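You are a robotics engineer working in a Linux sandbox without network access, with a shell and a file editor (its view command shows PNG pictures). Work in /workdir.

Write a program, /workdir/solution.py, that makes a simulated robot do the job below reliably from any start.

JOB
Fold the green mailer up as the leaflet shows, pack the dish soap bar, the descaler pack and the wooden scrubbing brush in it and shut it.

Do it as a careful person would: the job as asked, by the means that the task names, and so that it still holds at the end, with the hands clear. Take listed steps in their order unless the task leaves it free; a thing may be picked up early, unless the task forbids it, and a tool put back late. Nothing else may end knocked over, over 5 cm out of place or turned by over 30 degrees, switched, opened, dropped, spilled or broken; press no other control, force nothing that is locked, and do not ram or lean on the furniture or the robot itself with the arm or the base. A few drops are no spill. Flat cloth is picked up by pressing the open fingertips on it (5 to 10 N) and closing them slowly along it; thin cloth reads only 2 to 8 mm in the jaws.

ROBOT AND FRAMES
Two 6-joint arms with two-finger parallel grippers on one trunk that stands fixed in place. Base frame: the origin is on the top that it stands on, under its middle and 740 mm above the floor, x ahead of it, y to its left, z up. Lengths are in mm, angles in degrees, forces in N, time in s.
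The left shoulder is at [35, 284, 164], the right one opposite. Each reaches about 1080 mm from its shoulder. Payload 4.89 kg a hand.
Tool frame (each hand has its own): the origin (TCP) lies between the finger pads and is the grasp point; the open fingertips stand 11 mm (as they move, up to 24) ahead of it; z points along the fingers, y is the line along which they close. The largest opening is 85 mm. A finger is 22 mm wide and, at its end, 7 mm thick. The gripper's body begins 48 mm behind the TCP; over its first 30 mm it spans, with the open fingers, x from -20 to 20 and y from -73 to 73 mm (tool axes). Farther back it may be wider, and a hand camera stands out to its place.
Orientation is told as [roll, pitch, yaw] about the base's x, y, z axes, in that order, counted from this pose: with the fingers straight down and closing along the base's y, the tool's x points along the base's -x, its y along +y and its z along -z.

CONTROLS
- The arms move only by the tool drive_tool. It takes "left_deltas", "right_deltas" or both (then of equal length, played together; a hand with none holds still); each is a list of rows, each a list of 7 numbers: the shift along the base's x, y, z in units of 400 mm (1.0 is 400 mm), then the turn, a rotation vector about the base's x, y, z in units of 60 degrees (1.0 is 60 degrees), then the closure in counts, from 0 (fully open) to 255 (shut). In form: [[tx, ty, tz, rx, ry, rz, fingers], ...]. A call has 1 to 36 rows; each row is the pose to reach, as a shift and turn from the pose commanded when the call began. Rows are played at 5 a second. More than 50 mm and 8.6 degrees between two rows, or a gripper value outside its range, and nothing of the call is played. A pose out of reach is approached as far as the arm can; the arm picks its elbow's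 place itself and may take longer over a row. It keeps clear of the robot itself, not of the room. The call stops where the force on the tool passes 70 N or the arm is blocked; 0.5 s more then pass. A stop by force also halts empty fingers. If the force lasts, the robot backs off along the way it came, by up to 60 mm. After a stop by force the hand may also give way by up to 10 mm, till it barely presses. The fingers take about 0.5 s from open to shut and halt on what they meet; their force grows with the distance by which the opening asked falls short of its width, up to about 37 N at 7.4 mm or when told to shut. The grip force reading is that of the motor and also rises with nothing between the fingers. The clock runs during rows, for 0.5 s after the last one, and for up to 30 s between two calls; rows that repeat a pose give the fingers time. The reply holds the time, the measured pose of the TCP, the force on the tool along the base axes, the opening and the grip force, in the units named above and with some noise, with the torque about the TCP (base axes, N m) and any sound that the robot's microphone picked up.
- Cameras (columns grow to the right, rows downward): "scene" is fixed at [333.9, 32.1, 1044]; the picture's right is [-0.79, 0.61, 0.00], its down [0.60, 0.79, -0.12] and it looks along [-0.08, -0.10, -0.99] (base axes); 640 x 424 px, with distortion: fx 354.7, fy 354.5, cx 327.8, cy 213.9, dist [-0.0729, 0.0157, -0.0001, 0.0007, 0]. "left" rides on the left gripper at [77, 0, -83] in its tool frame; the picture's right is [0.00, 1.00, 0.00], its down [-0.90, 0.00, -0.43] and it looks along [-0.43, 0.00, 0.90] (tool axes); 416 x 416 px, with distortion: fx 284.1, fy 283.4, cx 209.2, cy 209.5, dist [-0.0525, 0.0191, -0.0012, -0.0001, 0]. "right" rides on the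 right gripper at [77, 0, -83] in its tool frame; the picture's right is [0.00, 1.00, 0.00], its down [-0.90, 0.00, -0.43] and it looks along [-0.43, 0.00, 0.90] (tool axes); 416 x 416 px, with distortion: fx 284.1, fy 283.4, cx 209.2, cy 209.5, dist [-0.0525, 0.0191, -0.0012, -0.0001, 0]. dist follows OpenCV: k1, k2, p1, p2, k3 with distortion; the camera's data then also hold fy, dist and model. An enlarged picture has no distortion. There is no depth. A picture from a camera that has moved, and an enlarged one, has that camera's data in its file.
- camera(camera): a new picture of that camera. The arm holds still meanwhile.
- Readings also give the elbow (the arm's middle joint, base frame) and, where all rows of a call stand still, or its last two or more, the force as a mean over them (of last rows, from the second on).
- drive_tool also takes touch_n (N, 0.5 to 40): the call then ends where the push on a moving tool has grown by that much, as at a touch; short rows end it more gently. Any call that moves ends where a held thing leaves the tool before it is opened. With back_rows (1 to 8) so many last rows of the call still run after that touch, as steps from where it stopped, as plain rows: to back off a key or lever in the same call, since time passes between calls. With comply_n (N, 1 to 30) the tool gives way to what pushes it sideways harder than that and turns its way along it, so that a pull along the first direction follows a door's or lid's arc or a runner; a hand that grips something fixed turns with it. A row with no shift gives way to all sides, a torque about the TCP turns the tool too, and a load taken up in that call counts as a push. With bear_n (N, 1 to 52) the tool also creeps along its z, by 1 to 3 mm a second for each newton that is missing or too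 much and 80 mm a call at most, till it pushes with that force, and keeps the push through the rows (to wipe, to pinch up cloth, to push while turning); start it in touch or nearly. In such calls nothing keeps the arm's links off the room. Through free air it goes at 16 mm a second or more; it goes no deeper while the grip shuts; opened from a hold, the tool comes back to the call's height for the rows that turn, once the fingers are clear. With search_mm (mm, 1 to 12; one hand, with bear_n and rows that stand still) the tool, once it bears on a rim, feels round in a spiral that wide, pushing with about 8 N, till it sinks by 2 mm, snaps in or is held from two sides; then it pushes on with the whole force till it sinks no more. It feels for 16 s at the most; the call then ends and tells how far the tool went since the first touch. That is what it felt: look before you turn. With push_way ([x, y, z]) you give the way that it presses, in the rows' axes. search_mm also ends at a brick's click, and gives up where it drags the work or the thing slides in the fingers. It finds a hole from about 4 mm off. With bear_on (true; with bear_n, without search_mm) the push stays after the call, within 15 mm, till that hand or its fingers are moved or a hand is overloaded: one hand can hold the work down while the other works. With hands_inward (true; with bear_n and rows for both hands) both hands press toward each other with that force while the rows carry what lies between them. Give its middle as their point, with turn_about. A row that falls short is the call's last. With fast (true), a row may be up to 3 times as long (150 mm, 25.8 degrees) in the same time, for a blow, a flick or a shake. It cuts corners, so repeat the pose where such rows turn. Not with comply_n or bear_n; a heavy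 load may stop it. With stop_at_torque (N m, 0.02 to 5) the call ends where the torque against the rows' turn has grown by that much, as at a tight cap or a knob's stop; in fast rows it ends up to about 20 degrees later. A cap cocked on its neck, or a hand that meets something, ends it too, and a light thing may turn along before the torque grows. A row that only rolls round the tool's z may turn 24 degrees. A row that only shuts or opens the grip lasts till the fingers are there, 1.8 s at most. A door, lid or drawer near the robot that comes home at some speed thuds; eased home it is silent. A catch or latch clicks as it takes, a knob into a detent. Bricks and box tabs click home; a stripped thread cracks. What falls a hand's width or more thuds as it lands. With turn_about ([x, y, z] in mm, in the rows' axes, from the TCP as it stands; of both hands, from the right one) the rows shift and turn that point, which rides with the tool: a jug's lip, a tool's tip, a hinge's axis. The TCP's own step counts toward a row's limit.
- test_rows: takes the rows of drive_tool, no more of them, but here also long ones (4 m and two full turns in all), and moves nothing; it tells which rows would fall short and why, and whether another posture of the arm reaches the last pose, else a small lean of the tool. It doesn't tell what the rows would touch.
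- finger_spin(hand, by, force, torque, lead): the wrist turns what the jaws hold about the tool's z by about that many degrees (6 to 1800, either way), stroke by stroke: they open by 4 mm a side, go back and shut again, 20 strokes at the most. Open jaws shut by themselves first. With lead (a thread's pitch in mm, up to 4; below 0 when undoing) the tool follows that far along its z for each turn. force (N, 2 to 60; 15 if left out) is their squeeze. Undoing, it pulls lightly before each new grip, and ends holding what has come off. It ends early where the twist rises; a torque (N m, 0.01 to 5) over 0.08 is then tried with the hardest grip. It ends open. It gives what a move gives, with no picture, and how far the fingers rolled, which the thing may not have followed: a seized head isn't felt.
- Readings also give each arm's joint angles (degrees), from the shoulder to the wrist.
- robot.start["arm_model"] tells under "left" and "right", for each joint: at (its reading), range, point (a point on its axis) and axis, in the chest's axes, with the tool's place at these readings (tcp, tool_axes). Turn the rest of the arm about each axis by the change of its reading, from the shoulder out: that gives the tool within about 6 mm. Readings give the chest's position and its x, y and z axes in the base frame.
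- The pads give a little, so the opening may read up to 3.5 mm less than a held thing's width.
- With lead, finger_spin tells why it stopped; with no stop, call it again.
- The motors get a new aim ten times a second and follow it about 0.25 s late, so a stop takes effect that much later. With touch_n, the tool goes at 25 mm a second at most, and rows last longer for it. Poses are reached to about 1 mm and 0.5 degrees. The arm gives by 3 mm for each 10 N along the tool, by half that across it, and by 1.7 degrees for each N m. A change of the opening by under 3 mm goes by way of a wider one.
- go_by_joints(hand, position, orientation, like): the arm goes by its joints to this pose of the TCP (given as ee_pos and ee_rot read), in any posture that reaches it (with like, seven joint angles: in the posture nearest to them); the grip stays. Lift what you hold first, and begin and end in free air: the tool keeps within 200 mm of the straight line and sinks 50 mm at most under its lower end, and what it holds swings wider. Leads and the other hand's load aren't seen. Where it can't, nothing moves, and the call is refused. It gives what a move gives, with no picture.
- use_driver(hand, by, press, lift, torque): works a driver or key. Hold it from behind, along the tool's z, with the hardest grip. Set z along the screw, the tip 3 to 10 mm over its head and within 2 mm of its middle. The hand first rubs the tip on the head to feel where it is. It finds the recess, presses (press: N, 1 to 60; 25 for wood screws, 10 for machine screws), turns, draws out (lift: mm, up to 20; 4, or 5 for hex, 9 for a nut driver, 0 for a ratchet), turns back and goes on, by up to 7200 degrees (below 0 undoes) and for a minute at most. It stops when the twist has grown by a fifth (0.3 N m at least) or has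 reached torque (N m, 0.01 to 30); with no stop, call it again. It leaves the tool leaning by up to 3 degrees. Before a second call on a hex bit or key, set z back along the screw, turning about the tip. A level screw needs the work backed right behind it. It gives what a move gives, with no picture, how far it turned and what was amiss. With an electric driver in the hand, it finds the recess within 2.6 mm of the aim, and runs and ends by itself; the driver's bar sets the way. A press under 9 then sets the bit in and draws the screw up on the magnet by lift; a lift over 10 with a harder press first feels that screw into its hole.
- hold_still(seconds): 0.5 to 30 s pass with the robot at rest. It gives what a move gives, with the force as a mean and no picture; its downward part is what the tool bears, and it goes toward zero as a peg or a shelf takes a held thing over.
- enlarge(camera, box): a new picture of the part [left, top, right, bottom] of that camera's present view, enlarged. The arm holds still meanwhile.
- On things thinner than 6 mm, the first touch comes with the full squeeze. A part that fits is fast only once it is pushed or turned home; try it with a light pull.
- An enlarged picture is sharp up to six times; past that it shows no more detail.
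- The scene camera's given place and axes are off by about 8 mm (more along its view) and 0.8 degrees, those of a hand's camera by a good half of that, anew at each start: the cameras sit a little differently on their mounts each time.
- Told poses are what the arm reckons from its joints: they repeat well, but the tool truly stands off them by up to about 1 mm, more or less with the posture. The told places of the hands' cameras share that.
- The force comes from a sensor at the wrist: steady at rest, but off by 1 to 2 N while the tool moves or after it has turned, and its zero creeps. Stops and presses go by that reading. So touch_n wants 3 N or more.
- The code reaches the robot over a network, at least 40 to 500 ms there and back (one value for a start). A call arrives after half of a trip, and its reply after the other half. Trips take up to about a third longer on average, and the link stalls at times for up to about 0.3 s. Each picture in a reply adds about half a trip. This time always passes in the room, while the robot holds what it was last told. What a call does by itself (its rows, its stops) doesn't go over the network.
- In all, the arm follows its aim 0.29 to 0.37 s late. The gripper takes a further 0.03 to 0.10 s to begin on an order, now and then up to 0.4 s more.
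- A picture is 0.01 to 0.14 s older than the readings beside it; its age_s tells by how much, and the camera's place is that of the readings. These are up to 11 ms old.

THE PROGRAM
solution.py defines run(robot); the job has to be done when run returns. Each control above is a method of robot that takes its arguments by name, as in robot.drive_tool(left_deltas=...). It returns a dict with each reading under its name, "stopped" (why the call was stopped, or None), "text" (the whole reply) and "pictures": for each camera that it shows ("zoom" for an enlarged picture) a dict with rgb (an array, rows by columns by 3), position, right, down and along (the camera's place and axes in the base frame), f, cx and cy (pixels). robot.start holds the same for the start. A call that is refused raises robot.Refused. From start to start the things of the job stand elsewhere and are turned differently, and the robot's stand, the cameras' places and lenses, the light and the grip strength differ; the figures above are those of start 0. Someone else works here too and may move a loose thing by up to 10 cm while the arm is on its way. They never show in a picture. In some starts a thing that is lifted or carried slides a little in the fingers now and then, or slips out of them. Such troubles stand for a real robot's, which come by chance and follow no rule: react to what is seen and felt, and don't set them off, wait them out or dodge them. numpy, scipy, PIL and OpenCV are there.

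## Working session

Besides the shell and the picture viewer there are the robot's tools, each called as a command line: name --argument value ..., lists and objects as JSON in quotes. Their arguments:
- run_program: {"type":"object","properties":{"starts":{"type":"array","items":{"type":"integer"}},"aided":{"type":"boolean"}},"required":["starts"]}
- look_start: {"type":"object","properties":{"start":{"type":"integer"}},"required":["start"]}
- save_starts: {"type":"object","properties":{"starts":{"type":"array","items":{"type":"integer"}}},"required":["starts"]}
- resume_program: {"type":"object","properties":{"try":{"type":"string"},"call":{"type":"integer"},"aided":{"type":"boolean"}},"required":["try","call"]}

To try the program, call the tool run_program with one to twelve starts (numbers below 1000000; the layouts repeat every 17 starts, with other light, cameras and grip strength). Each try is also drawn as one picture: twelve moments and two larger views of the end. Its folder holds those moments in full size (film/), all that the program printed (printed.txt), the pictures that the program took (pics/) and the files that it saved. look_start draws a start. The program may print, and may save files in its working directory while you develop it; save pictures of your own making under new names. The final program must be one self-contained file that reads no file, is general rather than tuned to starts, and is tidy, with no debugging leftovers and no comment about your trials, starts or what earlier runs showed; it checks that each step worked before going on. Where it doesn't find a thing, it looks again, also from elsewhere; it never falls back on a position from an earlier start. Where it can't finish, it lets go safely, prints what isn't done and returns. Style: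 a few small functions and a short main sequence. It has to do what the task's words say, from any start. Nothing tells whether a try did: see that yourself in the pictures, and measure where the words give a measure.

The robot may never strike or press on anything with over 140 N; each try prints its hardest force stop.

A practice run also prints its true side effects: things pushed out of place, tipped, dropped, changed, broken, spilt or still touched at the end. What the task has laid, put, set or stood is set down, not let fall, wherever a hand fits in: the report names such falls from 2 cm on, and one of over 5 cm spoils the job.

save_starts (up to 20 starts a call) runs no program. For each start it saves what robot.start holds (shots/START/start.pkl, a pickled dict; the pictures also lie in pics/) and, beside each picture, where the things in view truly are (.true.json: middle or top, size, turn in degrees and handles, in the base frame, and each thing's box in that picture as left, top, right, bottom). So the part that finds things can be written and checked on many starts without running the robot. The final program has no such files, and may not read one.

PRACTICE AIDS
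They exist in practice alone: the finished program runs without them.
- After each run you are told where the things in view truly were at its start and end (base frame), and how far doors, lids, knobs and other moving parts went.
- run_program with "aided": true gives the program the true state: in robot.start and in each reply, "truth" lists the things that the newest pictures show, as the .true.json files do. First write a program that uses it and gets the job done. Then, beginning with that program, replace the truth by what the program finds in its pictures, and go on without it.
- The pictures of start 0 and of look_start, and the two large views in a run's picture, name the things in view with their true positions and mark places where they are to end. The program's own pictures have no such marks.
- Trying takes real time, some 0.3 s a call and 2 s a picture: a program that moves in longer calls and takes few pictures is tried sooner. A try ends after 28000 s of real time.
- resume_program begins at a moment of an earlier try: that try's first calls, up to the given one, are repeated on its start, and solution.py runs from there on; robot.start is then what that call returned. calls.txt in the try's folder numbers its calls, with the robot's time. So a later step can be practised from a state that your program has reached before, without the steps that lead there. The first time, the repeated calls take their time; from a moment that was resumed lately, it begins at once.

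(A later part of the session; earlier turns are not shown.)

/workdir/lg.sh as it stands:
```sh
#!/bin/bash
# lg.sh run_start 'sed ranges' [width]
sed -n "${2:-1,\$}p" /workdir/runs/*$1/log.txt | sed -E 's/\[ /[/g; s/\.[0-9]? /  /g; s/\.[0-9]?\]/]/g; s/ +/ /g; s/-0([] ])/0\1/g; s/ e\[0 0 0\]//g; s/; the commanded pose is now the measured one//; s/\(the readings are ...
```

run_program --starts '[6,10,11,13,14,20979,238060,13209]' --aided true

```text
start 6: the program ran to its end; ended at 923 s after 296 calls; force stops 0; side effects: none; picture: runs/033_start6/film.png
truly, at the start (base frame, mm): green mailer middle [179.0, -128.0, 2.0], turned 124.0 degrees; dish soap bar middle [348.0, 272.0, 18.0], turned 87.0 degrees; green mailer inside top [176.0, -130.0, 3.0], turned 124.0 degrees; descaler pack middle [205.0, 287.0, 18.0], turned 82.0 degrees; wooden scrubbing brush middle [277.0, 280.0, 19.0], turned 81.0 degrees; green mailer left front ear middle [321.0, -179.0, 2.0], turned to -0.0 degrees (shut 90.0, open 0.0); green mailer front wall middle [254.0, -78.0, 2.0], turned to 0.0 degrees (shut 90.0, open 0.0); green mailer left wall top middle [271.0, -265.0, 2.0], turned to 0.0 degrees (shut 90.0, open 0.0); green mailer left inner wall middle [290.0, -293.0, 2.0], turned to 0.0 degrees (shut 90.0, open 0.0); green mailer left outer wall middle [252.0, -236.0, 2.0], turned to -0.0 degrees (shut 90.0, open 0.0)
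truly, at the end (base frame, mm): green mailer middle [241.0, -94.0, 2.0], turned 83.0 degrees; dish soap bar middle [245.0, -28.0, 12.0], turned -5.0 degrees; green mailer inside top [237.0, -93.0, 3.0], turned 83.0 degrees; descaler pack middle [236.0, -117.0, 12.0], turned 173.0 degrees; wooden scrubbing brush middle [239.0, -84.0, 20.0], turned 173.0 degrees; green mailer left wall top middle [230.0, -188.0, 64.0], turned to 93.1 degrees (shut 90.0, open 0.0); green mailer left lid wing middle [235.0, -181.0, 52.0], turned to 88.8 degrees (shut 90.0, open 0.0); green mailer left outer wall middle [230.0, -192.0, 33.0], turned to 89.6 degrees (shut 90.0, open 0.0); green mailer left inner wall middle [230.0, -184.0, 33.0], turned to 86.2 degrees (shut 90.0, open 0.0); green mailer lid middle [240.0, -94.0, 75.0], turned to 78.2 degrees (shut 90.0, open 0.0); green mailer tuck flap middle [296.0, -100.0, 57.0], turned to 98.9 degrees (shut 90.0, open 0.0); green mailer right wall top middle [252.0, 1.0, 64.0], turned to 92.1 degrees (shut 90.0, open 0.0); green mailer right lid wing middle [255.0, -7.0, 52.0], turned to 88.8 degrees (shut 90.0, open 0.0); green mailer front wall middle [300.0, -100.0, 33.0], turned to 88.7 degrees (shut 90.0, open 0.0); green mailer back wall middle [183.0, -87.0, 33.0], turned to 91.2 degrees (shut 90.0, open 0.0); green mailer right inner wall middle [251.0, -3.0, 33.0], turned to 87.2 degrees (shut 90.0, open 0.0)
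truly, parts that move: green mailer left front ear turns from 90 (shut) to 0 (open) degrees: -0 at the start, -20.2 to 161.7 on the way, 89.5 at the end; green mailer front wall turns from 90 (shut) to 0 (open) degrees: 0 at the start, 0 to 143.7 on the way, 88.7 at the end; green mailer left wall top turns from 90 (shut) to 0 (open) degrees: 0 at the start, 0 to 98.8 on the way, 93.1 at the end; green mailer left inner wall turns from 90 (shut) to 0 (open) degrees: 0 at the start, 0 to 109.9 on the way, 86.2 at the end; green mailer left outer wall turns from 90 (shut) to 0 (open) degrees: -0 at the start, -0 to 90.4 on the way, 89.6 at the end; green mailer back wall turns from 90 (shut) to 0 (open) degrees: -0 at the start, -0.1 to 138.8 on the way, 91.2 at the end; green mailer right outer wall turns from 90 (shut) to 0 (open) degrees: -0 at the start, -0.2 to 90.4 on the way, 89.5 at the end; green mailer right back ear turns from 90 (shut) to 0 (open) degrees: 0 at the start, -6.3 to 159.8 on the way, 89.5 at the end
Trying again: the side wall's tabs did not click home.
Trying again: the side wall's tabs did not click home.
not done: shut the lid the lid does not stay shut

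start 10: the program ran to its end; ended at 735 s after 248 calls; force stops 0; side effects: descaler pack was let fall 4 cm into its place; picture: runs/033_start10/film.png
truly, at the start (base frame, mm): green mailer middle [276.0, -243.0, 2.0], turned 88.0 degrees; dish soap bar middle [136.0, 128.0, 18.0], turned -13.0 degrees; green mailer inside top [272.0, -243.0, 3.0], turned 88.0 degrees; descaler pack middle [175.0, 267.0, 18.0], turned -18.0 degrees; wooden scrubbing brush middle [156.0, 198.0, 19.0], turned -19.0 degrees; green mailer left front ear middle [360.0, -368.0, 2.0], turned to -0.0 degrees (shut 90.0, open 0.0); green mailer front wall middle [367.0, -247.0, 2.0], turned to 0.0 degrees (shut 90.0, open 0.0)
truly, at the end (base frame, mm): green mailer middle [230.0, -94.0, 2.0], turned 88.0 degrees; dish soap bar middle [232.0, -47.0, 12.0], turned 177.0 degrees; green mailer inside top [226.0, -94.0, 3.0], turned 88.0 degrees; descaler pack middle [258.0, -123.0, 41.0], turned -2.0 degrees; green mailer left lid wing middle [182.0, -181.0, 124.0], turned to 86.2 degrees (shut 90.0, open 0.0); green mailer left wall top middle [227.0, -189.0, 64.0], turned to 92.9 degrees (shut 90.0, open 0.0); green mailer left front ear middle [260.0, -190.0, 32.0], turned to 89.5 degrees (shut 90.0, open 0.0); green mailer front wall middle [289.0, -96.0, 33.0], turned to 89.2 degrees (shut 90.0, open 0.0); green mailer left inner wall middle [227.0, -185.0, 33.0], turned to 86.5 degrees (shut 90.0, open 0.0); green mailer left outer wall middle [227.0, -193.0, 33.0], turned to 89.6 degrees (shut 90.0, open 0.0); green mailer tuck flap middle [158.0, -92.0, 207.0], turned to 3.8 degrees (shut 90.0, open 0.0); green mailer lid middle [162.0, -92.0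, 122.0], turned to 1.5 degrees (shut 90.0, open 0.0); green mailer right lid wing middle [188.0, -4.0, 124.0], turned to 86.8 degrees (shut 90.0, open 0.0); green mailer back wall middle [168.0, -92.0, 33.0], turned to 84.9 degrees (shut 90.0, open 0.0); green mailer right wall top middle [233.0, 1.0, 64.0], turned to 92.3 degrees (shut 90.0, open 0.0); green mailer right front ear middle [266.0, 0.0, 32.0], turned to 89.5 degrees (shut 90.0, open 0.0)
truly, parts that move: green mailer left front ear turns from 90 (shut) to 0 (open) degrees: -0 at the start, -14.8 to 163.4 on the way, 89.5 at the end; green mailer front wall turns from 90 (shut) to 0 (open) degrees: 0 at the start, 0 to 142 on the way, 89.2 at the end; green mailer left outer wall turns from 90 (shut) to 0 (open) degrees: -0 at the start, -0 to 90.4 on the way, 89.6 at the end; green mailer left wall top turns from 90 (shut) to 0 (open) degrees: 0 at the start, 0 to 98.6 on the way, 92.9 at the end; green mailer left inner wall turns from 90 (shut) to 0 (open) degrees: 0 at the start, 0 to 105.2 on the way, 86.5 at the end; green mailer right front ear turns from 90 (shut) to 0 (open) degrees: -0 at the start, -14.8 to 162.2 on the way, 89.5 at the end; green mailer back wall turns from 90 (shut) to 0 (open) degrees: -0 at the start, -0.1 to 139.3 on the way, 84.9 at the end; green mailer lid turns from 90 (shut) to 0 (open) degrees: -0 at the start, -0 to 15.7 on the way, 1.5 at the end
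Trying again: the dish soap bar slipped out.
Trying again: the descaler pack slipped out.
Trying again: the descaler pack is nowhere to be seen.
Trying again: the descaler pack is nowhere to be seen.
not done: pack the descaler pack the descaler pack is nowhere to be seen

start 11: the program ran to its end; ended at 790 s after 269 calls; force stops 0; side effects: none; picture: runs/033_start11/film.png
truly, at the start (base frame, mm): green mailer middle [180.0, -98.0, 2.0], turned 111.0 degrees; dish soap bar middle [262.0, 300.0, 18.0], turned 171.0 degrees; green mailer inside top [176.0, -99.0, 3.0], turned 111.0 degrees; descaler pack middle [232.0, 159.0, 18.0], turned 166.0 degrees; wooden scrubbing brush middle [247.0, 230.0, 19.0], turned 165.0 degrees; green mailer left front ear middle [306.0, -180.0, 2.0], turned to -0.0 degrees (shut 90.0, open 0.0); green mailer front wall middle [264.0, -66.0, 2.0], turned to 0.0 degrees (shut 90.0, open 0.0)
truly, at the end (base frame, mm): green mailer middle [233.0, -95.0, 2.0], turned 86.0 degrees; dish soap bar middle [231.0, -47.0, 12.0], turned 180.0 degrees; green mailer inside top [229.0, -95.0, 3.0], turned 86.0 degrees; descaler pack middle [226.0, -135.0, 12.0], turned -5.0 degrees; wooden scrubbing brush middle [244.0, -96.0, 13.0], turned 176.0 degrees; green mailer left wall top middle [227.0, -190.0, 64.0], turned to 93.2 degrees (shut 90.0, open 0.0); green mailer left lid wing middle [230.0, -183.0, 49.0], turned to 88.8 degrees (shut 90.0, open 0.0); green mailer left outer wall middle [226.0, -193.0, 33.0], turned to 89.6 degrees (shut 90.0, open 0.0); green mailer left inner wall middle [227.0, -186.0, 33.0], turned to 86.2 degrees (shut 90.0, open 0.0); green mailer lid middle [232.0,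 -95.0, 72.0], turned to 81.6 degrees (shut 90.0, open 0.0); green mailer tuck flap middle [289.0, -99.0, 51.0], turned to 96.8 degrees (shut 90.0, open 0.0); green mailer right wall top middle [239.0, 0.0, 64.0], turned to 92.3 degrees (shut 90.0, open 0.0); green mailer front wall middle [292.0, -99.0, 33.0], turned to 88.8 degrees (shut 90.0, open 0.0); green mailer back wall middle [174.0, -91.0, 33.0], turned to 91.2 degrees (shut 90.0, open 0.0); green mailer right lid wing middle [241.0, -8.0, 49.0], turned to 88.8 degrees (shut 90.0, open 0.0); green mailer right inner wall middle [238.0, -4.0, 33.0], turned to 87.0 degrees (shut 90.0, open 0.0)
truly, parts that move: green mailer left front ear turns from 90 (shut) to 0 (open) degrees: -0 at the start, -18.9 to 162.7 on the way, 89.5 at the end; green mailer front wall turns from 90 (shut) to 0 (open) degrees: 0 at the start, 0 to 143.2 on the way, 88.8 at the end; green mailer left inner wall turns from 90 (shut) to 0 (open) degrees: 0 at the start, 0 to 109.8 on the way, 86.2 at the end; green mailer left wall top turns from 90 (shut) to 0 (open) degrees: 0 at the start, 0 to 98.5 on the way, 93.2 at the end; green mailer left outer wall turns from 90 (shut) to 0 (open) degrees: -0 at the start, -0 to 90.4 on the way, 89.6 at the end; green mailer back wall turns from 90 (shut) to 0 (open) degrees: -0 at the start, -0.1 to 138.7 on the way, 91.2 at the end; green mailer right outer wall turns from 90 (shut) to 0 (open) degrees: -0 at the start, -0.2 to 90.4 on the way, 89.5 at the end; green mailer right back ear turns from 90 (shut) to 0 (open) degrees: 0 at the start, -6.3 to 157.3 on the way, 89.5 at the end
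Trying again: the dish soap bar was not gripped.
Trying again: the descaler pack was not gripped.
not done: shut the lid the lid does not stay shut

start 13: the program ran to its end; ended at 806 s after 277 calls; force stops 0; side effects: none; picture: runs/033_start13/film.png
truly, at the start (base frame, mm): green mailer middle [231.0, -191.0, 2.0], turned 62.0 degrees; dish soap bar middle [154.0, 226.0, 18.0], turned -62.0 degrees; green mailer inside top [228.0, -189.0, 3.0], turned 62.0 degrees; descaler pack middle [284.0, 288.0, 18.0], turned -67.0 degrees; wooden scrubbing brush middle [219.0, 257.0, 19.0], turned -68.0 degrees; green mailer right front ear middle [367.0, -125.0, 2.0], turned to -0.0 degrees (shut 90.0, open 0.0); green mailer front wall middle [311.0, -233.0, 2.0], turned to 0.0 degrees (shut 90.0, open 0.0); green mailer right wall top middle [308.0, -45.0, 2.0], turned to 0.0 degrees (shut 90.0, open 0.0); green mailer right outer wall middle [292.0, -76.0, 2.0], turned to -0.0 degrees (shut 90.0, open 0.0); green mailer right inner wall middle [324.0, -15.0, 2.0], turned to 0.0 degrees (shut 90.0, open 0.0)
truly, at the end (base frame, mm): green mailer middle [243.0, -91.0, 2.0], turned 83.0 degrees; dish soap bar middle [248.0, -26.0, 12.0], turned -6.0 degrees; green mailer inside top [239.0, -90.0, 3.0], turned 83.0 degrees; descaler pack middle [237.0, -113.0, 12.0], turned -8.0 degrees; wooden scrubbing brush middle [240.0, -94.0, 30.0], turned -8.0 degrees; green mailer left wall top middle [230.0, -185.0, 64.0], turned to 93.4 degrees (shut 90.0, open 0.0); green mailer left lid wing middle [235.0, -178.0, 52.0], turned to 88.8 degrees (shut 90.0, open 0.0); green mailer left outer wall middle [230.0, -189.0, 33.0],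 turned to 89.6 degrees (shut 90.0, open 0.0); green mailer left inner wall middle [231.0, -181.0, 33.0], turned to 86.0 degrees (shut 90.0, open 0.0); green mailer lid middle [242.0, -91.0, 75.0], turned to 78.2 degrees (shut 90.0, open 0.0); green mailer tuck flap middle [298.0, -98.0, 58.0], turned to 99.2 degrees (shut 90.0, open 0.0); green mailer right wall top middle [255.0, 4.0, 65.0], turned to 90.9 degrees (shut 90.0, open 0.0); green mailer right lid wing middle [258.0, -5.0, 52.0], turned to 88.8 degrees (shut 90.0, open 0.0); green mailer front wall middle [302.0, -99.0, 33.0], turned to 89.2 degrees (shut 90.0, open 0.0); green mailer back wall middle [185.0, -83.0, 33.0], turned to 91.2 degrees (shut 90.0, open 0.0); green mailer right inner wall middle [254.0, 0.0, 33.0], turned to 88.5 degrees (shut 90.0, open 0.0)
truly, parts that move: green mailer right front ear turns from 90 (shut) to 0 (open) degrees: -0 at the start, -19 to 161 on the way, 89.5 at the end; green mailer front wall turns from 90 (shut) to 0 (open) degrees: 0 at the start, -0.6 to 143.3 on the way, 89.2 at the end; green mailer right wall top turns from 90 (shut) to 0 (open) degrees: 0 at the start, 0 to 97.7 on the way, 90.9 at the end; green mailer right outer wall turns from 90 (shut) to 0 (open) degrees: -0 at the start, -0.2 to 90.4 on the way, 89.5 at the end; green mailer right inner wall turns from 90 (shut) to 0 (open) degrees: 0 at the start, 0 to 111.6 on the way, 88.5 at the end; green mailer left front ear turns from 90 (shut) to 0 (open) degrees: -0 at the start, -19 to 160.1 on the way, 89.5 at the end; green mailer back wall turns from 90 (shut) to 0 (open) degrees: -0 at the start, -0.1 to 139.2 on the way, 91.2 at the end; green mailer left back ear turns from 90 (shut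) to 0 (open) degrees: 0 at the start, -1.2 to 159.9 on the way, 89.5 at the end
Trying again: the flap's edge was not felt.
Trying again: the side wall's tabs did not click home.
not done: shut the lid the lid does not stay shut

start 14: the program ran to its end; ended at 693 s after 243 calls; force stops 0; side effects: none; picture: runs/033_start14/film.png
truly, at the start (base frame, mm): green mailer middle [279.0, -209.0, 2.0], turned 55.0 degrees; dish soap bar middle [224.0, 119.0, 18.0], turned -76.0 degrees; green mailer inside top [276.0, -207.0, 3.0], turned 55.0 degrees; descaler pack middle [366.0, 145.0, 18.0], turned -81.0 degrees; wooden scrubbing brush middle [295.0, 132.0, 19.0], turned -82.0 degrees; green mailer right inner wall middle [394.0, -46.0, 2.0], turned to 0.0 degrees (shut 90.0, open 0.0); bread board middle [295.0, 132.0, 5.0], turned -79.0 degrees; green mailer right wall top middle [374.0, -74.0, 2.0], turned to 0.0 degrees (shut 90.0, open 0.0); green mailer right outer wall middle [354.0, -103.0, 2.0], turned to -0.0 degrees (shut 90.0, open 0.0); green mailer right front ear middle [422.0, -162.0, 2.0], turned to -0.0 degrees (shut 90.0, open 0.0); green mailer front wall middle [353.0, -261.0, 2.0], turned to 0.0 degrees (shut 90.0, open 0.0); green mailer right back ear middle [276.0, -58.0, 2.0], turned to 0.0 degrees (shut 90.0, open 0.0)
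truly, at the end (base frame, mm): green mailer middle [234.0, -94.0, 2.0], turned 85.0 degrees; dish soap bar middle [235.0, -29.0, 12.0], turned 177.0 degrees; green mailer inside top [230.0, -94.0, 3.0], turned 85.0 degrees; descaler pack middle [230.0, -116.0, 12.0], turned 175.0 degrees; wooden scrubbing brush middle [232.0, -83.0, 20.0], turned 175.0 degrees; green mailer left lid wing middle [229.0, -182.0, 82.0], turned to 88.1 degrees (shut 90.0, open 0.0); green mailer left wall top middle [226.0, -189.0, 64.0], turned to 93.2 degrees (shut 90.0, open 0.0); green mailer tuck flap middle [293.0, -99.0, 127.0], turned to 56.3 degrees (shut 90.0, open 0.0); green mailer left outer wall middle [225.0, -192.0, 33.0], turned to 89.6 degrees (shut 90.0, open 0.0); green mailer left inner wall middle [226.0, -185.0, 33.0], turned to 86.1 degrees (shut 90.0, open 0.0); green mailer left front ear middle [260.0, -192.0, 33.0], turned to 89.5 degrees (shut 90.0, open 0.0); green mailer lid middle [221.0, -93.0, 100.0], turned to 50.6 degrees (shut 90.0, open 0.0); green mailer right lid wing middle [244.0, -7.0, 82.0], turned to 88.1 degrees (shut 90.0, open 0.0); green mailer right wall top middle [242.0, 1.0, 64.0], turned to 92.2 degrees (shut 90.0, open 0.0); green mailer front wall middle [295.0, -99.0, 33.0], turned to 86.1 degrees (shut 90.0, open 0.0); green mailer back wall middle [176.0, -89.0, 33.0], turned to 91.2 degrees (shut 90.0, open 0.0)
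truly, parts that move: green mailer right inner wall turns from 90 (shut) to 0 (open) degrees: 0 at the start, 0 to 106.5 on the way, 86.7 at the end; green mailer right wall top turns from 90 (shut) to 0 (open) degrees: 0 at the start, 0 to 98.5 on the way, 92.2 at the end; green mailer right outer wall turns from 90 (shut) to 0 (open) degrees: -0 at the start, -0.2 to 90.4 on the way, 89.5 at the end; green mailer right front ear turns from 90 (shut) to 0 (open) degrees: -0 at the start, -19.8 to 160 on the way, 89.5 at the end; green mailer front wall turns from 90 (shut) to 0 (open) degrees: 0 at the start, 0 to 143.6 on the way, 86.1 at the end; green mailer right back ear turns from 90 (shut) to 0 (open) degrees: 0 at the start, -6.8 to 161.2 on the way, 89.5 at the end; green mailer left front ear turns from 90 (shut) to 0 (open) degrees: -0 at the start, -19.8 to 161.9 on the way, 89.5 at the end; green mailer left outer wall turns from 90 (shut) to 0 (open) degrees: -0 at the start, -0 to 90.4 on the way, 89.6 at the end
not done: shut the lid the lid does not stay shut

start 20979: the program ran to its end; ended at 676 s after 239 calls; force stops 0; side effects: none; picture: runs/033_start20979/film.png
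truly, at the start (base frame, mm): green mailer middle [309.0, -147.0, 2.0], turned 57.0 degrees; dish soap bar middle [213.0, 258.0, 18.0], turned -134.0 degrees; green mailer inside top [306.0, -145.0, 3.0], turned 57.0 degrees; descaler pack middle [312.0, 153.0, 18.0], turned -139.0 degrees; wooden scrubbing brush middle [263.0, 206.0, 19.0], turned -140.0 degrees; green mailer right front ear middle [449.0, -93.0, 2.0], turned to -0.0 degrees (shut 90.0, open 0.0); green mailer front wall middle [385.0, -196.0, 2.0], turned to 0.0 degrees (shut 90.0, open 0.0); green mailer right wall top middle [398.0, -8.0, 2.0], turned to 0.0 degrees (shut 90.0, open 0.0); green mailer right outer wall middle [379.0, -37.0, 2.0], turned to -0.0 degrees (shut 90.0, open 0.0); green mailer right inner wall middle [416.0, 21.0, 2.0], turned to 0.0 degrees (shut 90.0, open 0.0); green mailer left front ear middle [319.0, -297.0, 2.0], turned to -0.0 degrees (shut 90.0, open 0.0); green mailer right back ear middle [299.0, 3.0, 2.0], turned to 0.0 degrees (shut 90.0, open 0.0)
truly, at the end (base frame, mm): green mailer middle [241.0, -95.0, 2.0], turned 83.0 degrees; dish soap bar middle [246.0, -30.0, 12.0], turned 175.0 degrees; green mailer inside top [237.0, -95.0, 3.0], turned 83.0 degrees; descaler pack middle [235.0, -115.0, 12.0], turned 173.0 degrees; wooden scrubbing brush middle [240.0, -77.0, 21.0], turned 173.0 degrees; green mailer left wall top middle [230.0, -190.0, 64.0], turned to 93.9 degrees (shut 90.0, open 0.0); green mailer left lid wing middle [234.0, -183.0, 52.0], turned to 88.8 degrees (shut 90.0, open 0.0); green mailer left outer wall middle [229.0, -193.0, 33.0], turned to 89.6 degrees (shut 90.0, open 0.0); green mailer left inner wall middle [230.0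, -186.0, 33.0], turned to 85.4 degrees (shut 90.0, open 0.0); green mailer lid middle [240.0, -95.0, 75.0], turned to 78.2 degrees (shut 90.0, open 0.0); green mailer tuck flap middle [297.0, -102.0, 58.0], turned to 99.0 degrees (shut 90.0, open 0.0); green mailer right wall top middle [253.0, -1.0, 64.0], turned to 93.1 degrees (shut 90.0, open 0.0); green mailer right lid wing middle [256.0, -9.0, 52.0], turned to 88.8 degrees (shut 90.0, open 0.0); green mailer front wall middle [300.0, -103.0, 33.0], turned to 88.9 degrees (shut 90.0, open 0.0); green mailer back wall middle [183.0, -88.0, 33.0], turned to 91.2 degrees (shut 90.0, open 0.0); green mailer right inner wall middle [252.0, -5.0, 33.0], turned to 86.3 degrees (shut 90.0, open 0.0)
truly, parts that move: green mailer right front ear turns from 90 (shut) to 0 (open) degrees: -0 at the start, -20.7 to 160.7 on the way, 89.5 at the end; green mailer front wall turns from 90 (shut) to 0 (open) degrees: 0 at the start, 0 to 143.9 on the way, 88.9 at the end; green mailer right wall top turns from 90 (shut) to 0 (open) degrees: 0 at the start, 0 to 96.4 on the way, 93.1 at the end; green mailer right outer wall turns from 90 (shut) to 0 (open) degrees: -0 at the start, -0.2 to 90.4 on the way, 89.6 at the end; green mailer right inner wall turns from 90 (shut) to 0 (open) degrees: 0 at the start, 0 to 107.3 on the way, 86.3 at the end; green mailer left front ear turns from 90 (shut) to 0 (open) degrees: -0 at the start, -20.7 to 164 on the way, 89.5 at the end; green mailer right back ear turns from 90 (shut) to 0 (open) degrees: 0 at the start, -6.4 to 158.7 on the way, 89.5 at the end; green mailer left outer wall turns from 90 (shut) to 0 (open) degrees: -0 at the start, -0 to 90.7 on the way, 89.6 at the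 end
not done: shut the lid the lid does not stay shut

start 238060: the program ran to its end; ended at 699 s after 249 calls; force stops 0; side effects: none; picture: runs/033_start238060/film.png
truly, at the start (base frame, mm): green mailer middle [177.0, -123.0, 2.0], turned 128.0 degrees; dish soap bar middle [208.0, 160.0, 18.0], turned -53.0 degrees; green mailer inside top [174.0, -125.0, 3.0], turned 128.0 degrees; descaler pack middle [328.0, 240.0, 18.0], turned -58.0 degrees; wooden scrubbing brush middle [268.0, 200.0, 19.0], turned -59.0 degrees; green mailer left front ear middle [322.0, -165.0, 2.0], turned to -0.0 degrees (shut 90.0, open 0.0); green mailer left inner wall middle [299.0, -281.0, 2.0], turned to 0.0 degrees (shut 90.0, open 0.0); green mailer left wall top middle [278.0, -254.0, 2.0], turned to 0.0 degrees (shut 90.0, open 0.0); green mailer left outer wall middle [256.0, -226.0, 2.0], turned to -0.0 degrees (shut 90.0, open 0.0); green mailer front wall middle [249.0, -68.0, 2.0], turned to 0.0 degrees (shut 90.0, open 0.0)
truly, at the end (base frame, mm): bread board middle [268.0, 200.0, 5.0], turned -56.0 degrees; green mailer left wall top middle [228.0, -190.0, 64.0], turned to 94.4 degrees (shut 90.0, open 0.0); green mailer left front ear middle [261.0, -191.0, 32.0], turned to 89.5 degrees (shut 90.0, open 0.0); green mailer left outer wall middle [228.0, -194.0, 33.0], turned to 89.6 degrees (shut 90.0, open 0.0); green mailer left lid wing middle [227.0, -183.0, 39.0], turned to 88.3 degrees (shut 90.0, open 0.0); green mailer left inner wall middle [228.0, -187.0, 33.0], turned to 85.7 degrees (shut 90.0, open 0.0); green mailer right wall top middle [232.0, 0.0, 64.0], turned to 93.3 degrees (shut 90.0, open 0.0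); green mailer front wall middle [290.0, -96.0, 33.0], turned to 88.4 degrees (shut 90.0, open 0.0); green mailer tuck flap middle [286.0, -96.0, 32.0], turned to 88.6 degrees (shut 90.0, open 0.0); green mailer lid middle [230.0, -95.0, 62.0], turned to 91.0 degrees (shut 90.0, open 0.0); green mailer right outer wall middle [232.0, 3.0, 33.0], turned to 89.6 degrees (shut 90.0, open 0.0); green mailer right lid wing middle [231.0, -8.0, 39.0], turned to 89.0 degrees (shut 90.0, open 0.0); green mailer right inner wall middle [232.0, -4.0, 33.0], turned to 86.0 degrees (shut 90.0, open 0.0); green mailer back wall middle [171.0, -94.0, 33.0], turned to 91.2 degrees (shut 90.0, open 0.0)
truly, parts that move: green mailer left front ear turns from 90 (shut) to 0 (open) degrees: -0 at the start, -19.1 to 161.6 on the way, 89.5 at the end; green mailer left inner wall turns from 90 (shut) to 0 (open) degrees: 0 at the start, 0 to 109.1 on the way, 85.7 at the end; green mailer left wall top turns from 90 (shut) to 0 (open) degrees: 0 at the start, 0 to 96.9 on the way, 94.4 at the end; green mailer left outer wall turns from 90 (shut) to 0 (open) degrees: -0 at the start, -0 to 90.6 on the way, 89.6 at the end; green mailer front wall turns from 90 (shut) to 0 (open) degrees: 0 at the start, 0 to 143.3 on the way, 88.4 at the end; green mailer right outer wall turns from 90 (shut) to 0 (open) degrees: -0 at the start, -0.2 to 90.4 on the way, 89.6 at the end; green mailer back wall turns from 90 (shut) to 0 (open) degrees: -0 at the start, -0.1 to 139 on the way, 91.2 at the end; green mailer right front ear turns from 90 (shut) to 0 (open) degrees: -0 at the start, -19.1 to 161.7 on the way, 89.5 at the end

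start 13209: the program ran to its end; ended at 741 s after 243 calls; force stops 0; side effects: none; picture: runs/033_start13209/film.png
truly, at the start (base frame, mm): green mailer middle [260.0, -187.0, 2.0], turned 123.0 degrees; dish soap bar middle [246.0, 117.0, 18.0], turned -16.0 degrees; green mailer inside top [257.0, -189.0, 3.0], turned 123.0 degrees; descaler pack middle [293.0, 253.0, 18.0], turned -21.0 degrees; wooden scrubbing brush middle [269.0, 185.0, 19.0], turned -22.0 degrees; green mailer left front ear middle [402.0, -239.0, 2.0], turned to -0.0 degrees (shut 90.0, open 0.0); green mailer front wall middle [336.0, -137.0, 2.0], turned to 0.0 degrees (shut 90.0, open 0.0); green mailer left wall top middle [351.0, -324.0, 2.0], turned to 0.0 degrees (shut 90.0, open 0.0); green mailer left outer wall middle [332.0, -295.0, 2.0], turned to -0.0 degrees (shut 90.0, open 0.0); green mailer left inner wall middle [370.0, -353.0, 2.0], turned to 0.0 degrees (shut 90.0, open 0.0); green mailer right front ear middle [268.0, -37.0, 2.0], turned to -0.0 degrees (shut 90.0, open 0.0); green mailer left back ear middle [253.0, -337.0, 2.0], turned to 0.0 degrees (shut 90.0, open 0.0); bread board middle [269.0, 185.0, 5.0], turned -19.0 degrees; green mailer back wall middle [185.0, -237.0, 2.0], turned to -0.0 degrees (shut 90.0, open 0.0); green mailer right outer wall middle [189.0, -78.0, 2.0], turned to -0.0 degrees (shut 90.0, open 0.0)
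truly, at the end (base frame, mm): green mailer middle [241.0, -94.0, 2.0], turned 84.0 degrees; dish soap bar middle [246.0, -29.0, 12.0], turned 172.0 degrees; green mailer inside top [237.0, -94.0, 3.0], turned 84.0 degrees; descaler pack middle [235.0, -114.0, 12.0], turned -7.0 degrees; wooden scrubbing brush middle [238.0, -95.0, 30.0], turned 173.0 degrees; green mailer left wall top middle [231.0, -189.0, 64.0], turned to 93.9 degrees (shut 90.0, open 0.0); green mailer left lid wing middle [235.0, -182.0, 52.0], turned to 88.7 degrees (shut 90.0, open 0.0); green mailer left outer wall middle [230.0, -192.0, 33.0], turned to 89.6 degrees (shut 90.0, open 0.0); green mailer left inner wall middle [231.0, -185.0, 33.0], turned to 85.6 degrees (shut 90.0, open 0.0); green mailer lid middle [239.0, -94.0, 75.0], turned to 78.2 degrees (shut 90.0, open 0.0); green mailer tuck flap middle [296.0, -100.0, 58.0], turned to 99.1 degrees (shut 90.0, open 0.0); green mailer right wall top middle [251.0, 0.0, 64.0], turned to 92.4 degrees (shut 90.0, open 0.0); green mailer right lid wing middle [254.0, -8.0, 52.0], turned to 88.8 degrees (shut 90.0, open 0.0); green mailer front wall middle [300.0, -100.0, 33.0], turned to 89.1 degrees (shut 90.0, open 0.0); green mailer back wall middle [183.0, -88.0, 33.0], turned to 91.2 degrees (shut 90.0, open 0.0); green mailer right inner wall middle [250.0, -3.0, 33.0], turned to 86.9 degrees (shut 90.0, open 0.0)
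truly, parts that move: green mailer left front ear turns from 90 (shut) to 0 (open) degrees: -0 at the start, -20.3 to 162.4 on the way, 89.5 at the end; green mailer front wall turns from 90 (shut) to 0 (open) degrees: 0 at the start, 0 to 143.7 on the way, 89.1 at the end; green mailer left wall top turns from 90 (shut) to 0 (open) degrees: 0 at the start, 0 to 98.5 on the way, 93.9 at the end; green mailer left outer wall turns from 90 (shut) to 0 (open) degrees: -0 at the start, -0 to 90.6 on the way, 89.6 at the end; green mailer left inner wall turns from 90 (shut) to 0 (open) degrees: 0 at the start, 0 to 109.1 on the way, 85.6 at the end; green mailer right front ear turns from 90 (shut) to 0 (open) degrees: -0 at the start, -20.3 to 162.7 on the way, 89.5 at the end; green mailer left back ear turns from 90 (shut) to 0 (open) degrees: 0 at the start, -1.3 to 159.8 on the way, 89.5 at the end; green mailer back wall turns from 90 (shut) to 0 (open) degrees: -0 at the start, -0.1 to 139 on the way, 91.2 at the end
not done: shut the lid the lid does not stay shut
```

```bash
cd /workdir; ./lg.sh 033_start20979 '/== 10/,/== 13/' 170 | grep -vE "view|SEE (bar|pack|brush)" | sed -E 's/ R F\[[^]]*\]//';  ./lg.sh 031_start13 '/== 10/,/== 13/' 170 | grep -vE "view|SEE |pick|fly" | sed -E 's/ R F\[[^]]*\]//'
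```

```text
== 10 pack the dish soap bar @157
#162 fly<pick L g70 F[3 -3 -5] |
#163 lower<pick L e[0 0 13] g70 F[0 0 3 ] | ["stopped in row 9 (left hand): the force on the tool changed by as much as was asked; the commanded pose now lies 
#164 pick<pack L g46 F[0 0 0] | bar[214,260,19],-133,0
#165 fly<pack L e[0 0 0 ] g46 F[0 0 -1] | bar[280,77,63],178,0
#166 pack L g46 F[0 -1 -1] | bar[20,1,88],178,0
#167 lower<pack L e[0 0 5] g46 F[0 0 1] | bar[20,1,12],178,0 ["stopped in row 21 (left hand): the force on the tool changed by as much as was asked; the comman
#168 pack L g51 F[0 0 0] |
#169 pack L g0 F[0 0 0] | bar[47,0,12],179,0
#170 pack L g0 F[0 0 0 ] |
 SEE mailer 0,128 [228,6 -95,4] 178,1 err [-1,6 -0,5] 0,1 
== 11 pack the descaler pack @173
#178 fly<pick L e[0 0 0 ] g66 F[0 0 1] |
#179 lower<pick L e[0 0 10] g66 F[0 0 0] | ["stopped in row 10 (left hand): the force on the tool changed by as much as was asked; the commanded pose now lies 
#180 pick<pack L g41 F[0 0 0] | pack[310,154,18],-138,0
#181 fly<pack L g41 F[0 0 -2 ] | pack[278,78,64],178,0
#182 pack L g41 F[0 0 -1] | pack[-20,4,90],178,0
#183 lower<pack L e[0 0 3] g41 F[0 0 0] | pack[-20,3,12],178,0 ["stopped in row 21 (left hand): the force on the tool changed by as much as was asked; the comm
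#184 pack L g47 F[0 1 0] |
#185 pack L g0 F[-1 1 1] | pack[-40,2,12],178,0 bar[46,1,12],-180,0 mailer[230,-114,2],88,0
#186 pack L g0 F[0 0 0] |
 SEE mailer 0,132 [229,1 -112,8] 178,0 err [-1,2 -0,9] 0,0 
== 12 pack the wooden scrubbing brush @189
#194 fly<pick L g59 F[0 0 0] |
#195 lower<pick L e[0 0 11] g60 F[0 0 0] | ["stopped in row 9 (left hand): the force on the tool changed by as much as was asked; the commanded pose now lies o
#196 pick<pack L g36 F[0 1 3] | brush[261,208,18],-139,0
#197 fly<pack L g36 F[0 0 0] | brush[280,61,64],178,0
#198 pack L g36 F[0 0 -1 ] | brush[-1,2,90],178,0
#199 lower<pack L e[0 0 21] g36 F[0 1 0] | brush[-1,2,29],178,0 ["stopped in row 18 (left hand): the force on the tool changed by as much as was asked; the com
#200 pack L g41 F[0 0 0] | brush[15,3,21],178,83
#201 pack L g41 F[0 1 0] | brush[17,3,21],178,90
 SEE mailer 0,129 [229, -112,8] 178,0 err [-1,1 -1, ] 0,0 
== 13 fold the tuck flap @204
== 10 pack the descaler pack @157
#167 pack L g41 F[-3 1 3] | pack[-19,4,91],-2,0
#168 lower<pack L e[0 0 2] g41 F[0 0 1 ] | pack[-19,3,12],-2,0 ["stopped in row 21 (left hand): the force on the tool changed by as much as was asked; the comm
#169 pack L g46 F[0 0 0] |
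#170 pack L g0 F[0 0 0 ] | pack[-48,5,12],-5,0
#171 pack L g0 F[0 1 0] |
== 11 pack the dish soap bar @174
#184 pack L g46 F[-2 1 3] | bar[20,1,92],-2,0
#185 lower<pack L e[0 0 2] g46 F[-1 0 0] | bar[20,1,12],-2,0 ["stopped in row 21 (left hand): the force on the tool changed by as much as was asked; the comm
#186 pack L g50 F[0 0 0] |
#187 pack L e[0 0 0 ] g0 F[0 0 0 ] | bar[47,0,12],-3,0
#188 pack L g0 F[0 0 0] |
== 12 pack the wooden scrubbing brush @191
#201 pack L g36 F[-2 1 4] | brush[-1,2,90],-2,0
#202 lower<pack L e[0 0 12] g36 F[-1 1 1] | brush[-1,2,21],-2,0 ["stopped in row 20 (left hand): the force on the tool changed by as much as was asked; the com
#203 pack L g40 F[0 0 0 ] | pack[-53,4,12],-7,0 bar[55,-1,12],-2,0 brush[-1,0,13],-2,0
#204 pack L g40 F[0 0 0] |
== 13 fold the tuck flap @207
```

```bash
cd /workdir; for d in runs/033_* runs/031_*; do echo -n "$(basename $d): "; grep -E "^#[0-9]+ t[0-9]+ (pack|wing) " $d/log.txt | grep -E "wing|g0\.[0-9]|g-0" | sed -E 's/.*\|//' | grep -oE "(bar|pack|mailer)\S+|[LR]LW[0-9]+" | tail -9| tr '\n' ' '; echo; done; for d in runs/032_*; do  sed -n '/== 10/,/== 13/p' $d/log.txt | grep "SEE mailer" | grep -oE "\[.*\]" | tr '\n' ' '; echo; done
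```

```text
033_start10: LLW96 LLW86 RLW99 RLW87 bar[47,1,12],177,0 
033_start11: mailer[254,-143,3],140,2 LLW101 LLW87 mailer[255,-141,2],140,0 RLW97 RLW87 bar[46,3,12],-180,0 pack[-43,2,12],-3,0 
033_start13: LLW94 LLW87 RLW99 RLW87 bar[47,1,12],-4,0 pack[-42,2,12],-3,0 bar[46,2,12],0,0 mailer[231,-114,2],88,0 
033_start13209: LLW96 LLW87 RLW96 RLW86 bar[47,1,12],177,0 pack[-41,2,12],-3,0 bar[44,1,12],177,0 mailer[230,-116,2],88,0 
033_start14: LLW96 LLW87 RLW94 RLW86 bar[46,1,12],177,0 pack[-42,1,12],178,0 bar[45,3,12],-180,0 mailer[230,-116,2],88,0 
033_start20979: LLW98 LLW87 mailer[254,-141,2],139,0 RLW93 RLW87 bar[47,0,12],179,0 pack[-40,2,12],178,0 bar[46,1,12],-180,0 mailer[230,-114,2],88,0 
033_start238060: LLW95 LLW86 RLW94 RLW86 bar[46,0,12],-3,0 pack[-43,-1,12],178,0 
033_start6: LLW101 LLW88 mailer[254,-141,2],140,0 RLW94 RLW86 bar[47,0,12],-3,0 pack[-42,-2,12],178,0 bar[47,0,12],0,0 mailer[231,-115,2],88,0 
031_start10: LLW95 LLW86 RLW101 RLW87 pack[-49,5,12],-10,0 bar[47,2,12],178,0 
031_start11: LLW98 LLW86 mailer[254,-141,2],140,0 RLW95 RLW87 pack[-47,3,12],174,0 bar[46,1,12],180,0 
031_start12: 
031_start13: LLW96 LLW87 RLW99 RLW87 pack[-48,5,12],-5,0 bar[47,0,12],-3,0 
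031_start14: LLW97 LLW87 RLW94 RLW86 pack[-48,3,12],175,0 bar[47,3,12],-180,0 
031_start15: RLW98 RLW87 LLW95 LLW86 pack[-49,-2,12],-179,0 bar[46,-1,12],-178,0 
031_start6: LLW99 LLW87 RLW94 RLW86 pack[-48,1,12],174,0 bar[48,2,12],-3,0 
031_start7: LLW97 LLW87 RLW95 RLW87 
031_start8: LLW99 LLW87 RLW96 RLW86 pack[-48,2,12],175,0 bar[46,-1,12],177,0 
[231,2 -94,4] [231,3 -94,1] [231,3 -94,2] 
[230,7 -94,9] [230,5 -95, ] [230,4 -94,9] 
[229,  -95,1] [229,  -95,4] [229,2 -95,4] 
[228,9 -95,3] [229,2 -95,2] [229,1 -95,4] 
[227,2  96,4] [227,4  96,2] [227,5  96,2] 
[229,2 -95,6] [229,3 -95,5] [229,  -95,9] 
[228,3 -96,1] [228,4 -96,2] [228,5 -96,3] 
[228,1 -96,6] [227,9 -96,8] [228,  -96,5] 
[230,5 -94,6] [230,7 -94,5] [230,7 -94,4] 
[229,5  95,8] [229,5  95,8] [229,4  95,9] 
[228,2 -97,9] [228,3 -97,9] [227,9 -97,9] 
[229,1 -93,7] [229,  -93,8] [228,8 -93,7] 
```

```bash
cd /workdir; for s in 14 20979 238060 13209 6 13; do echo $s; ./lg.sh 033_start$s '/== 14/,$' 150 | grep -E "swing_lid| shut " | sed -n '12,19p' | sed -E 's/ R [^|]*//; s/swing_lid<shut L//; s/\[.stopped.*/STOP/; s/(bar|pack|brush)\S+//g; s/#[0-9]+ //' | tr '\n' ';' | tr -s ' '; echo; done; ./lg.sh 033_start13 '/== 6/,/FAIL/' 150 | tail -19; grep -n "FAIL\|==" runs/033_start13/log.txt | sed -n '8,11p'; sed -n 1,48p dev/geo.py | grep -n -iE "heel|pad" 
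```

```text
14
swing_lid<swing_lid L e[0 -1 2] g42 F[0 0 4]| L42;swing_lid<swing_lid L e[0 -1 2] g42 F[1 0 4]| L51;swing_lid<swing_lid L e[0 -1 2 ] g42 F[0 0 3]| L60;swing_lid<swing_lid L e[0 0 7] g43 F[3 9 20]| FW85 TF94;swing_lid<swing_lid L e[0 -1 1] g38 F[1 1 1]| mailer[223,-97,2],91,0 L57 TF86 ;swing_lid<swing_lid L e[0 -1 0 ] g39 F[2 0 1]|;swing_lid<swing_lid L e[0 0 0 ] g38 F[0 1 2 ]| L64 TF91;swing_lid<swing_lid L e[0 -1 0] g35 F[0 1 1]| L71 RLW89 TF78 STOP;
20979
 e[0 0 1] g41 F[0 0 3]| LLW88 L38 TF111; e[0 0 2] g43 F[-1 0 6]| L47; e[0 -1 2] g41 F[-4 -1 6]| L57; e[0 -1 1] g41 F[-4 -1 5]| L64; e[0 0 1 ] g37 F[-1 2 3]| L68 TF106;shut L e[0 0 1] g61 F[-1 4 3]| L73 RLW89 TF102;shut L e[0 0 2] g61 F[0 2 7]| L78 TF99;shut L e[0 2 7] g65 F[4 11 20 ]|;
238060
 e[0 -1 2 ] g42 F[0 -1 9]| LLW87 L38; e[0 -2 2] g42 F[1 -2 8]| L47 TF109; e[0 -2 3] g41 F[0 -2 8]| L57 TF111; e[0 -2 0] g39 F[0 -1 4 ]| L66 TF106 STOP; g39 F[2 -4 4]| TF111; g37 F[1 2 4]| L69 RLW89 TF105;shut L e[0 1 0] g61 F[-1 3 4]| L73 TF101;shut L e[0 0 1] g60 F[-1 0 4]| L79 TF98;
13209
 e[0 0 2] g41 F[0 -1 5]| L37 TF111; e[0 -1 2] g42 F[1 -2 5]| L47 RLW88; e[0 -1 2] g42 F[2 -3 6 ]| L56; e[0 -1 2] g40 F[2 -4 5]| L63; e[0 1 0] g36 F[0 2 1]| L68;shut L e[0 0 1] g60 F[1 2 1]| L73 TF102 ;shut L e[0 0 2] g60 F[1 0 5]| L78 TF99;shut L e[0 3 7] g64 F[3 8 16]|;
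6
 e[0 -1 1] g42 F[-1 0 4]| L38; e[0 -1 2] g42 F[0 -2 6]| L47; e[0 -2 2] g42 F[-1 -3 6]| L56 RLW88 TF111; e[0 -1 2] g41 F[0 -2 5]| L64 TF109; g36 F[0 2 2]| L68;shut L e[0 0 1] g61 F[0 2 3]| L73 TF102;shut L e[0 0 2] g60 F[0 0 5]| mailer[232,-95,2],89,0 L78 TF99;shut L e[0 2 8 ] g63 F[4 9 19]| ;
13
 e[0 0 1] g41 F[0 -2 4]| L37 TF113; e[0 0 2] g41 F[0 -1 5]| L46; e[0 -1 2] g41 F[0 -3 6]| L56; e[0 0 6] g38 F[0 -2 2]| L61 STOP; e[0 -1 1] g39 F[2 -4 6 ]| LLW89 L64; e[0 2 0] g36 F[0 2 2 ]| L68 TF116;shut L e[0 1 0] g60 F[0 2 2]| L73 TF102;shut L e[0 0 2] g60 F[0 0 5]| L78 TF99;
#127 raise_side<side_wall L e[0 0 1] g50 F[2 1 4] R F[1 -1 38] | RWT50
#128 raise_side<side_wall L e[0 0 1] g50 F[1 2 5] R F[0 -4 35] | RWT69
#129 raise_side<side_wall L e[0 0 1] g50 F[0 2 5] R F[0 -2 35] | RWT92
#130 raise_side<side_wall L g57 F[-1 2 2] R F[0 -3 35] | RIW2 ROW50 RWT46
#131 raise_side<side_wall L g57 F[0 1 3] R F[0 -2 36] | RIW6 ROW90 RWT75
#132 roll_in<side_wall L g54 F[0 1 4] R F[0 -5 33 ] | RIW8 ROW87 RWT95
#133 roll_in<side_wall L g50 F[0 1 5] R F[0 -3 37] | RIW25 RWT98
#134 roll_in<side_wall L e[0 0 1 ] g46 F[-2 2 4] R F[1 -1 40 ] | RIW44
#135 roll_in<side_wall L g40 F[-2 1 4] R F[0 -4 34] | RIW57
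#136 roll_in<side_wall L e[-1 0 2] g36 F[-6 1 4] R F[0 -4 35] | RIW64
#137 roll_in<side_wall L e[0 0 1] g17 F[-4 1 4] R F[0 -2 37] | RIW103 ROW90 RWT71
#138 roll_in<side_wall L e[-1 0 0] g9 F[-9 2 0] R F[-2 -4 31] | RIW111 RWT69
#139 roll_in<side_wall L e[-1 0 0] g9 F[-10 3 0] R F[0 -4 36] |
#140 roll_in<side_wall L e[-1 0 5] g9 F[-2 0 13] R F[0 -1 37] |
#141 roll_in<side_wall L g36 F[-1 2 2] R F[0 -3 35] | RIW109
#142 roll_in<side_wall L g0 F[-1 2 2] R F[0 -4 34] |
#143 roll_in<side_wall L e[-1 0 12] g0 F[0 3 32] R F[-1 -4 30] |
#144 roll_in<side_wall L g0 F[-1 1 1] R F[0 -3 35] |
 FAIL Trying again: the side wall's tabs did not click home.
98:== 6 roll in the near side wall @83
136:== 7 roll in the far side wall @118
163:  FAIL Trying again: the side wall's tabs did not click home.
190:== 8 fold the near wing @168
37:        C['pad']=prism(rect(g,g+7.5,0,37),11); C['heel']=prism([(g+7,18),(g+12,22),(g+29,45),(g+31,52),(g,50)],8)
```

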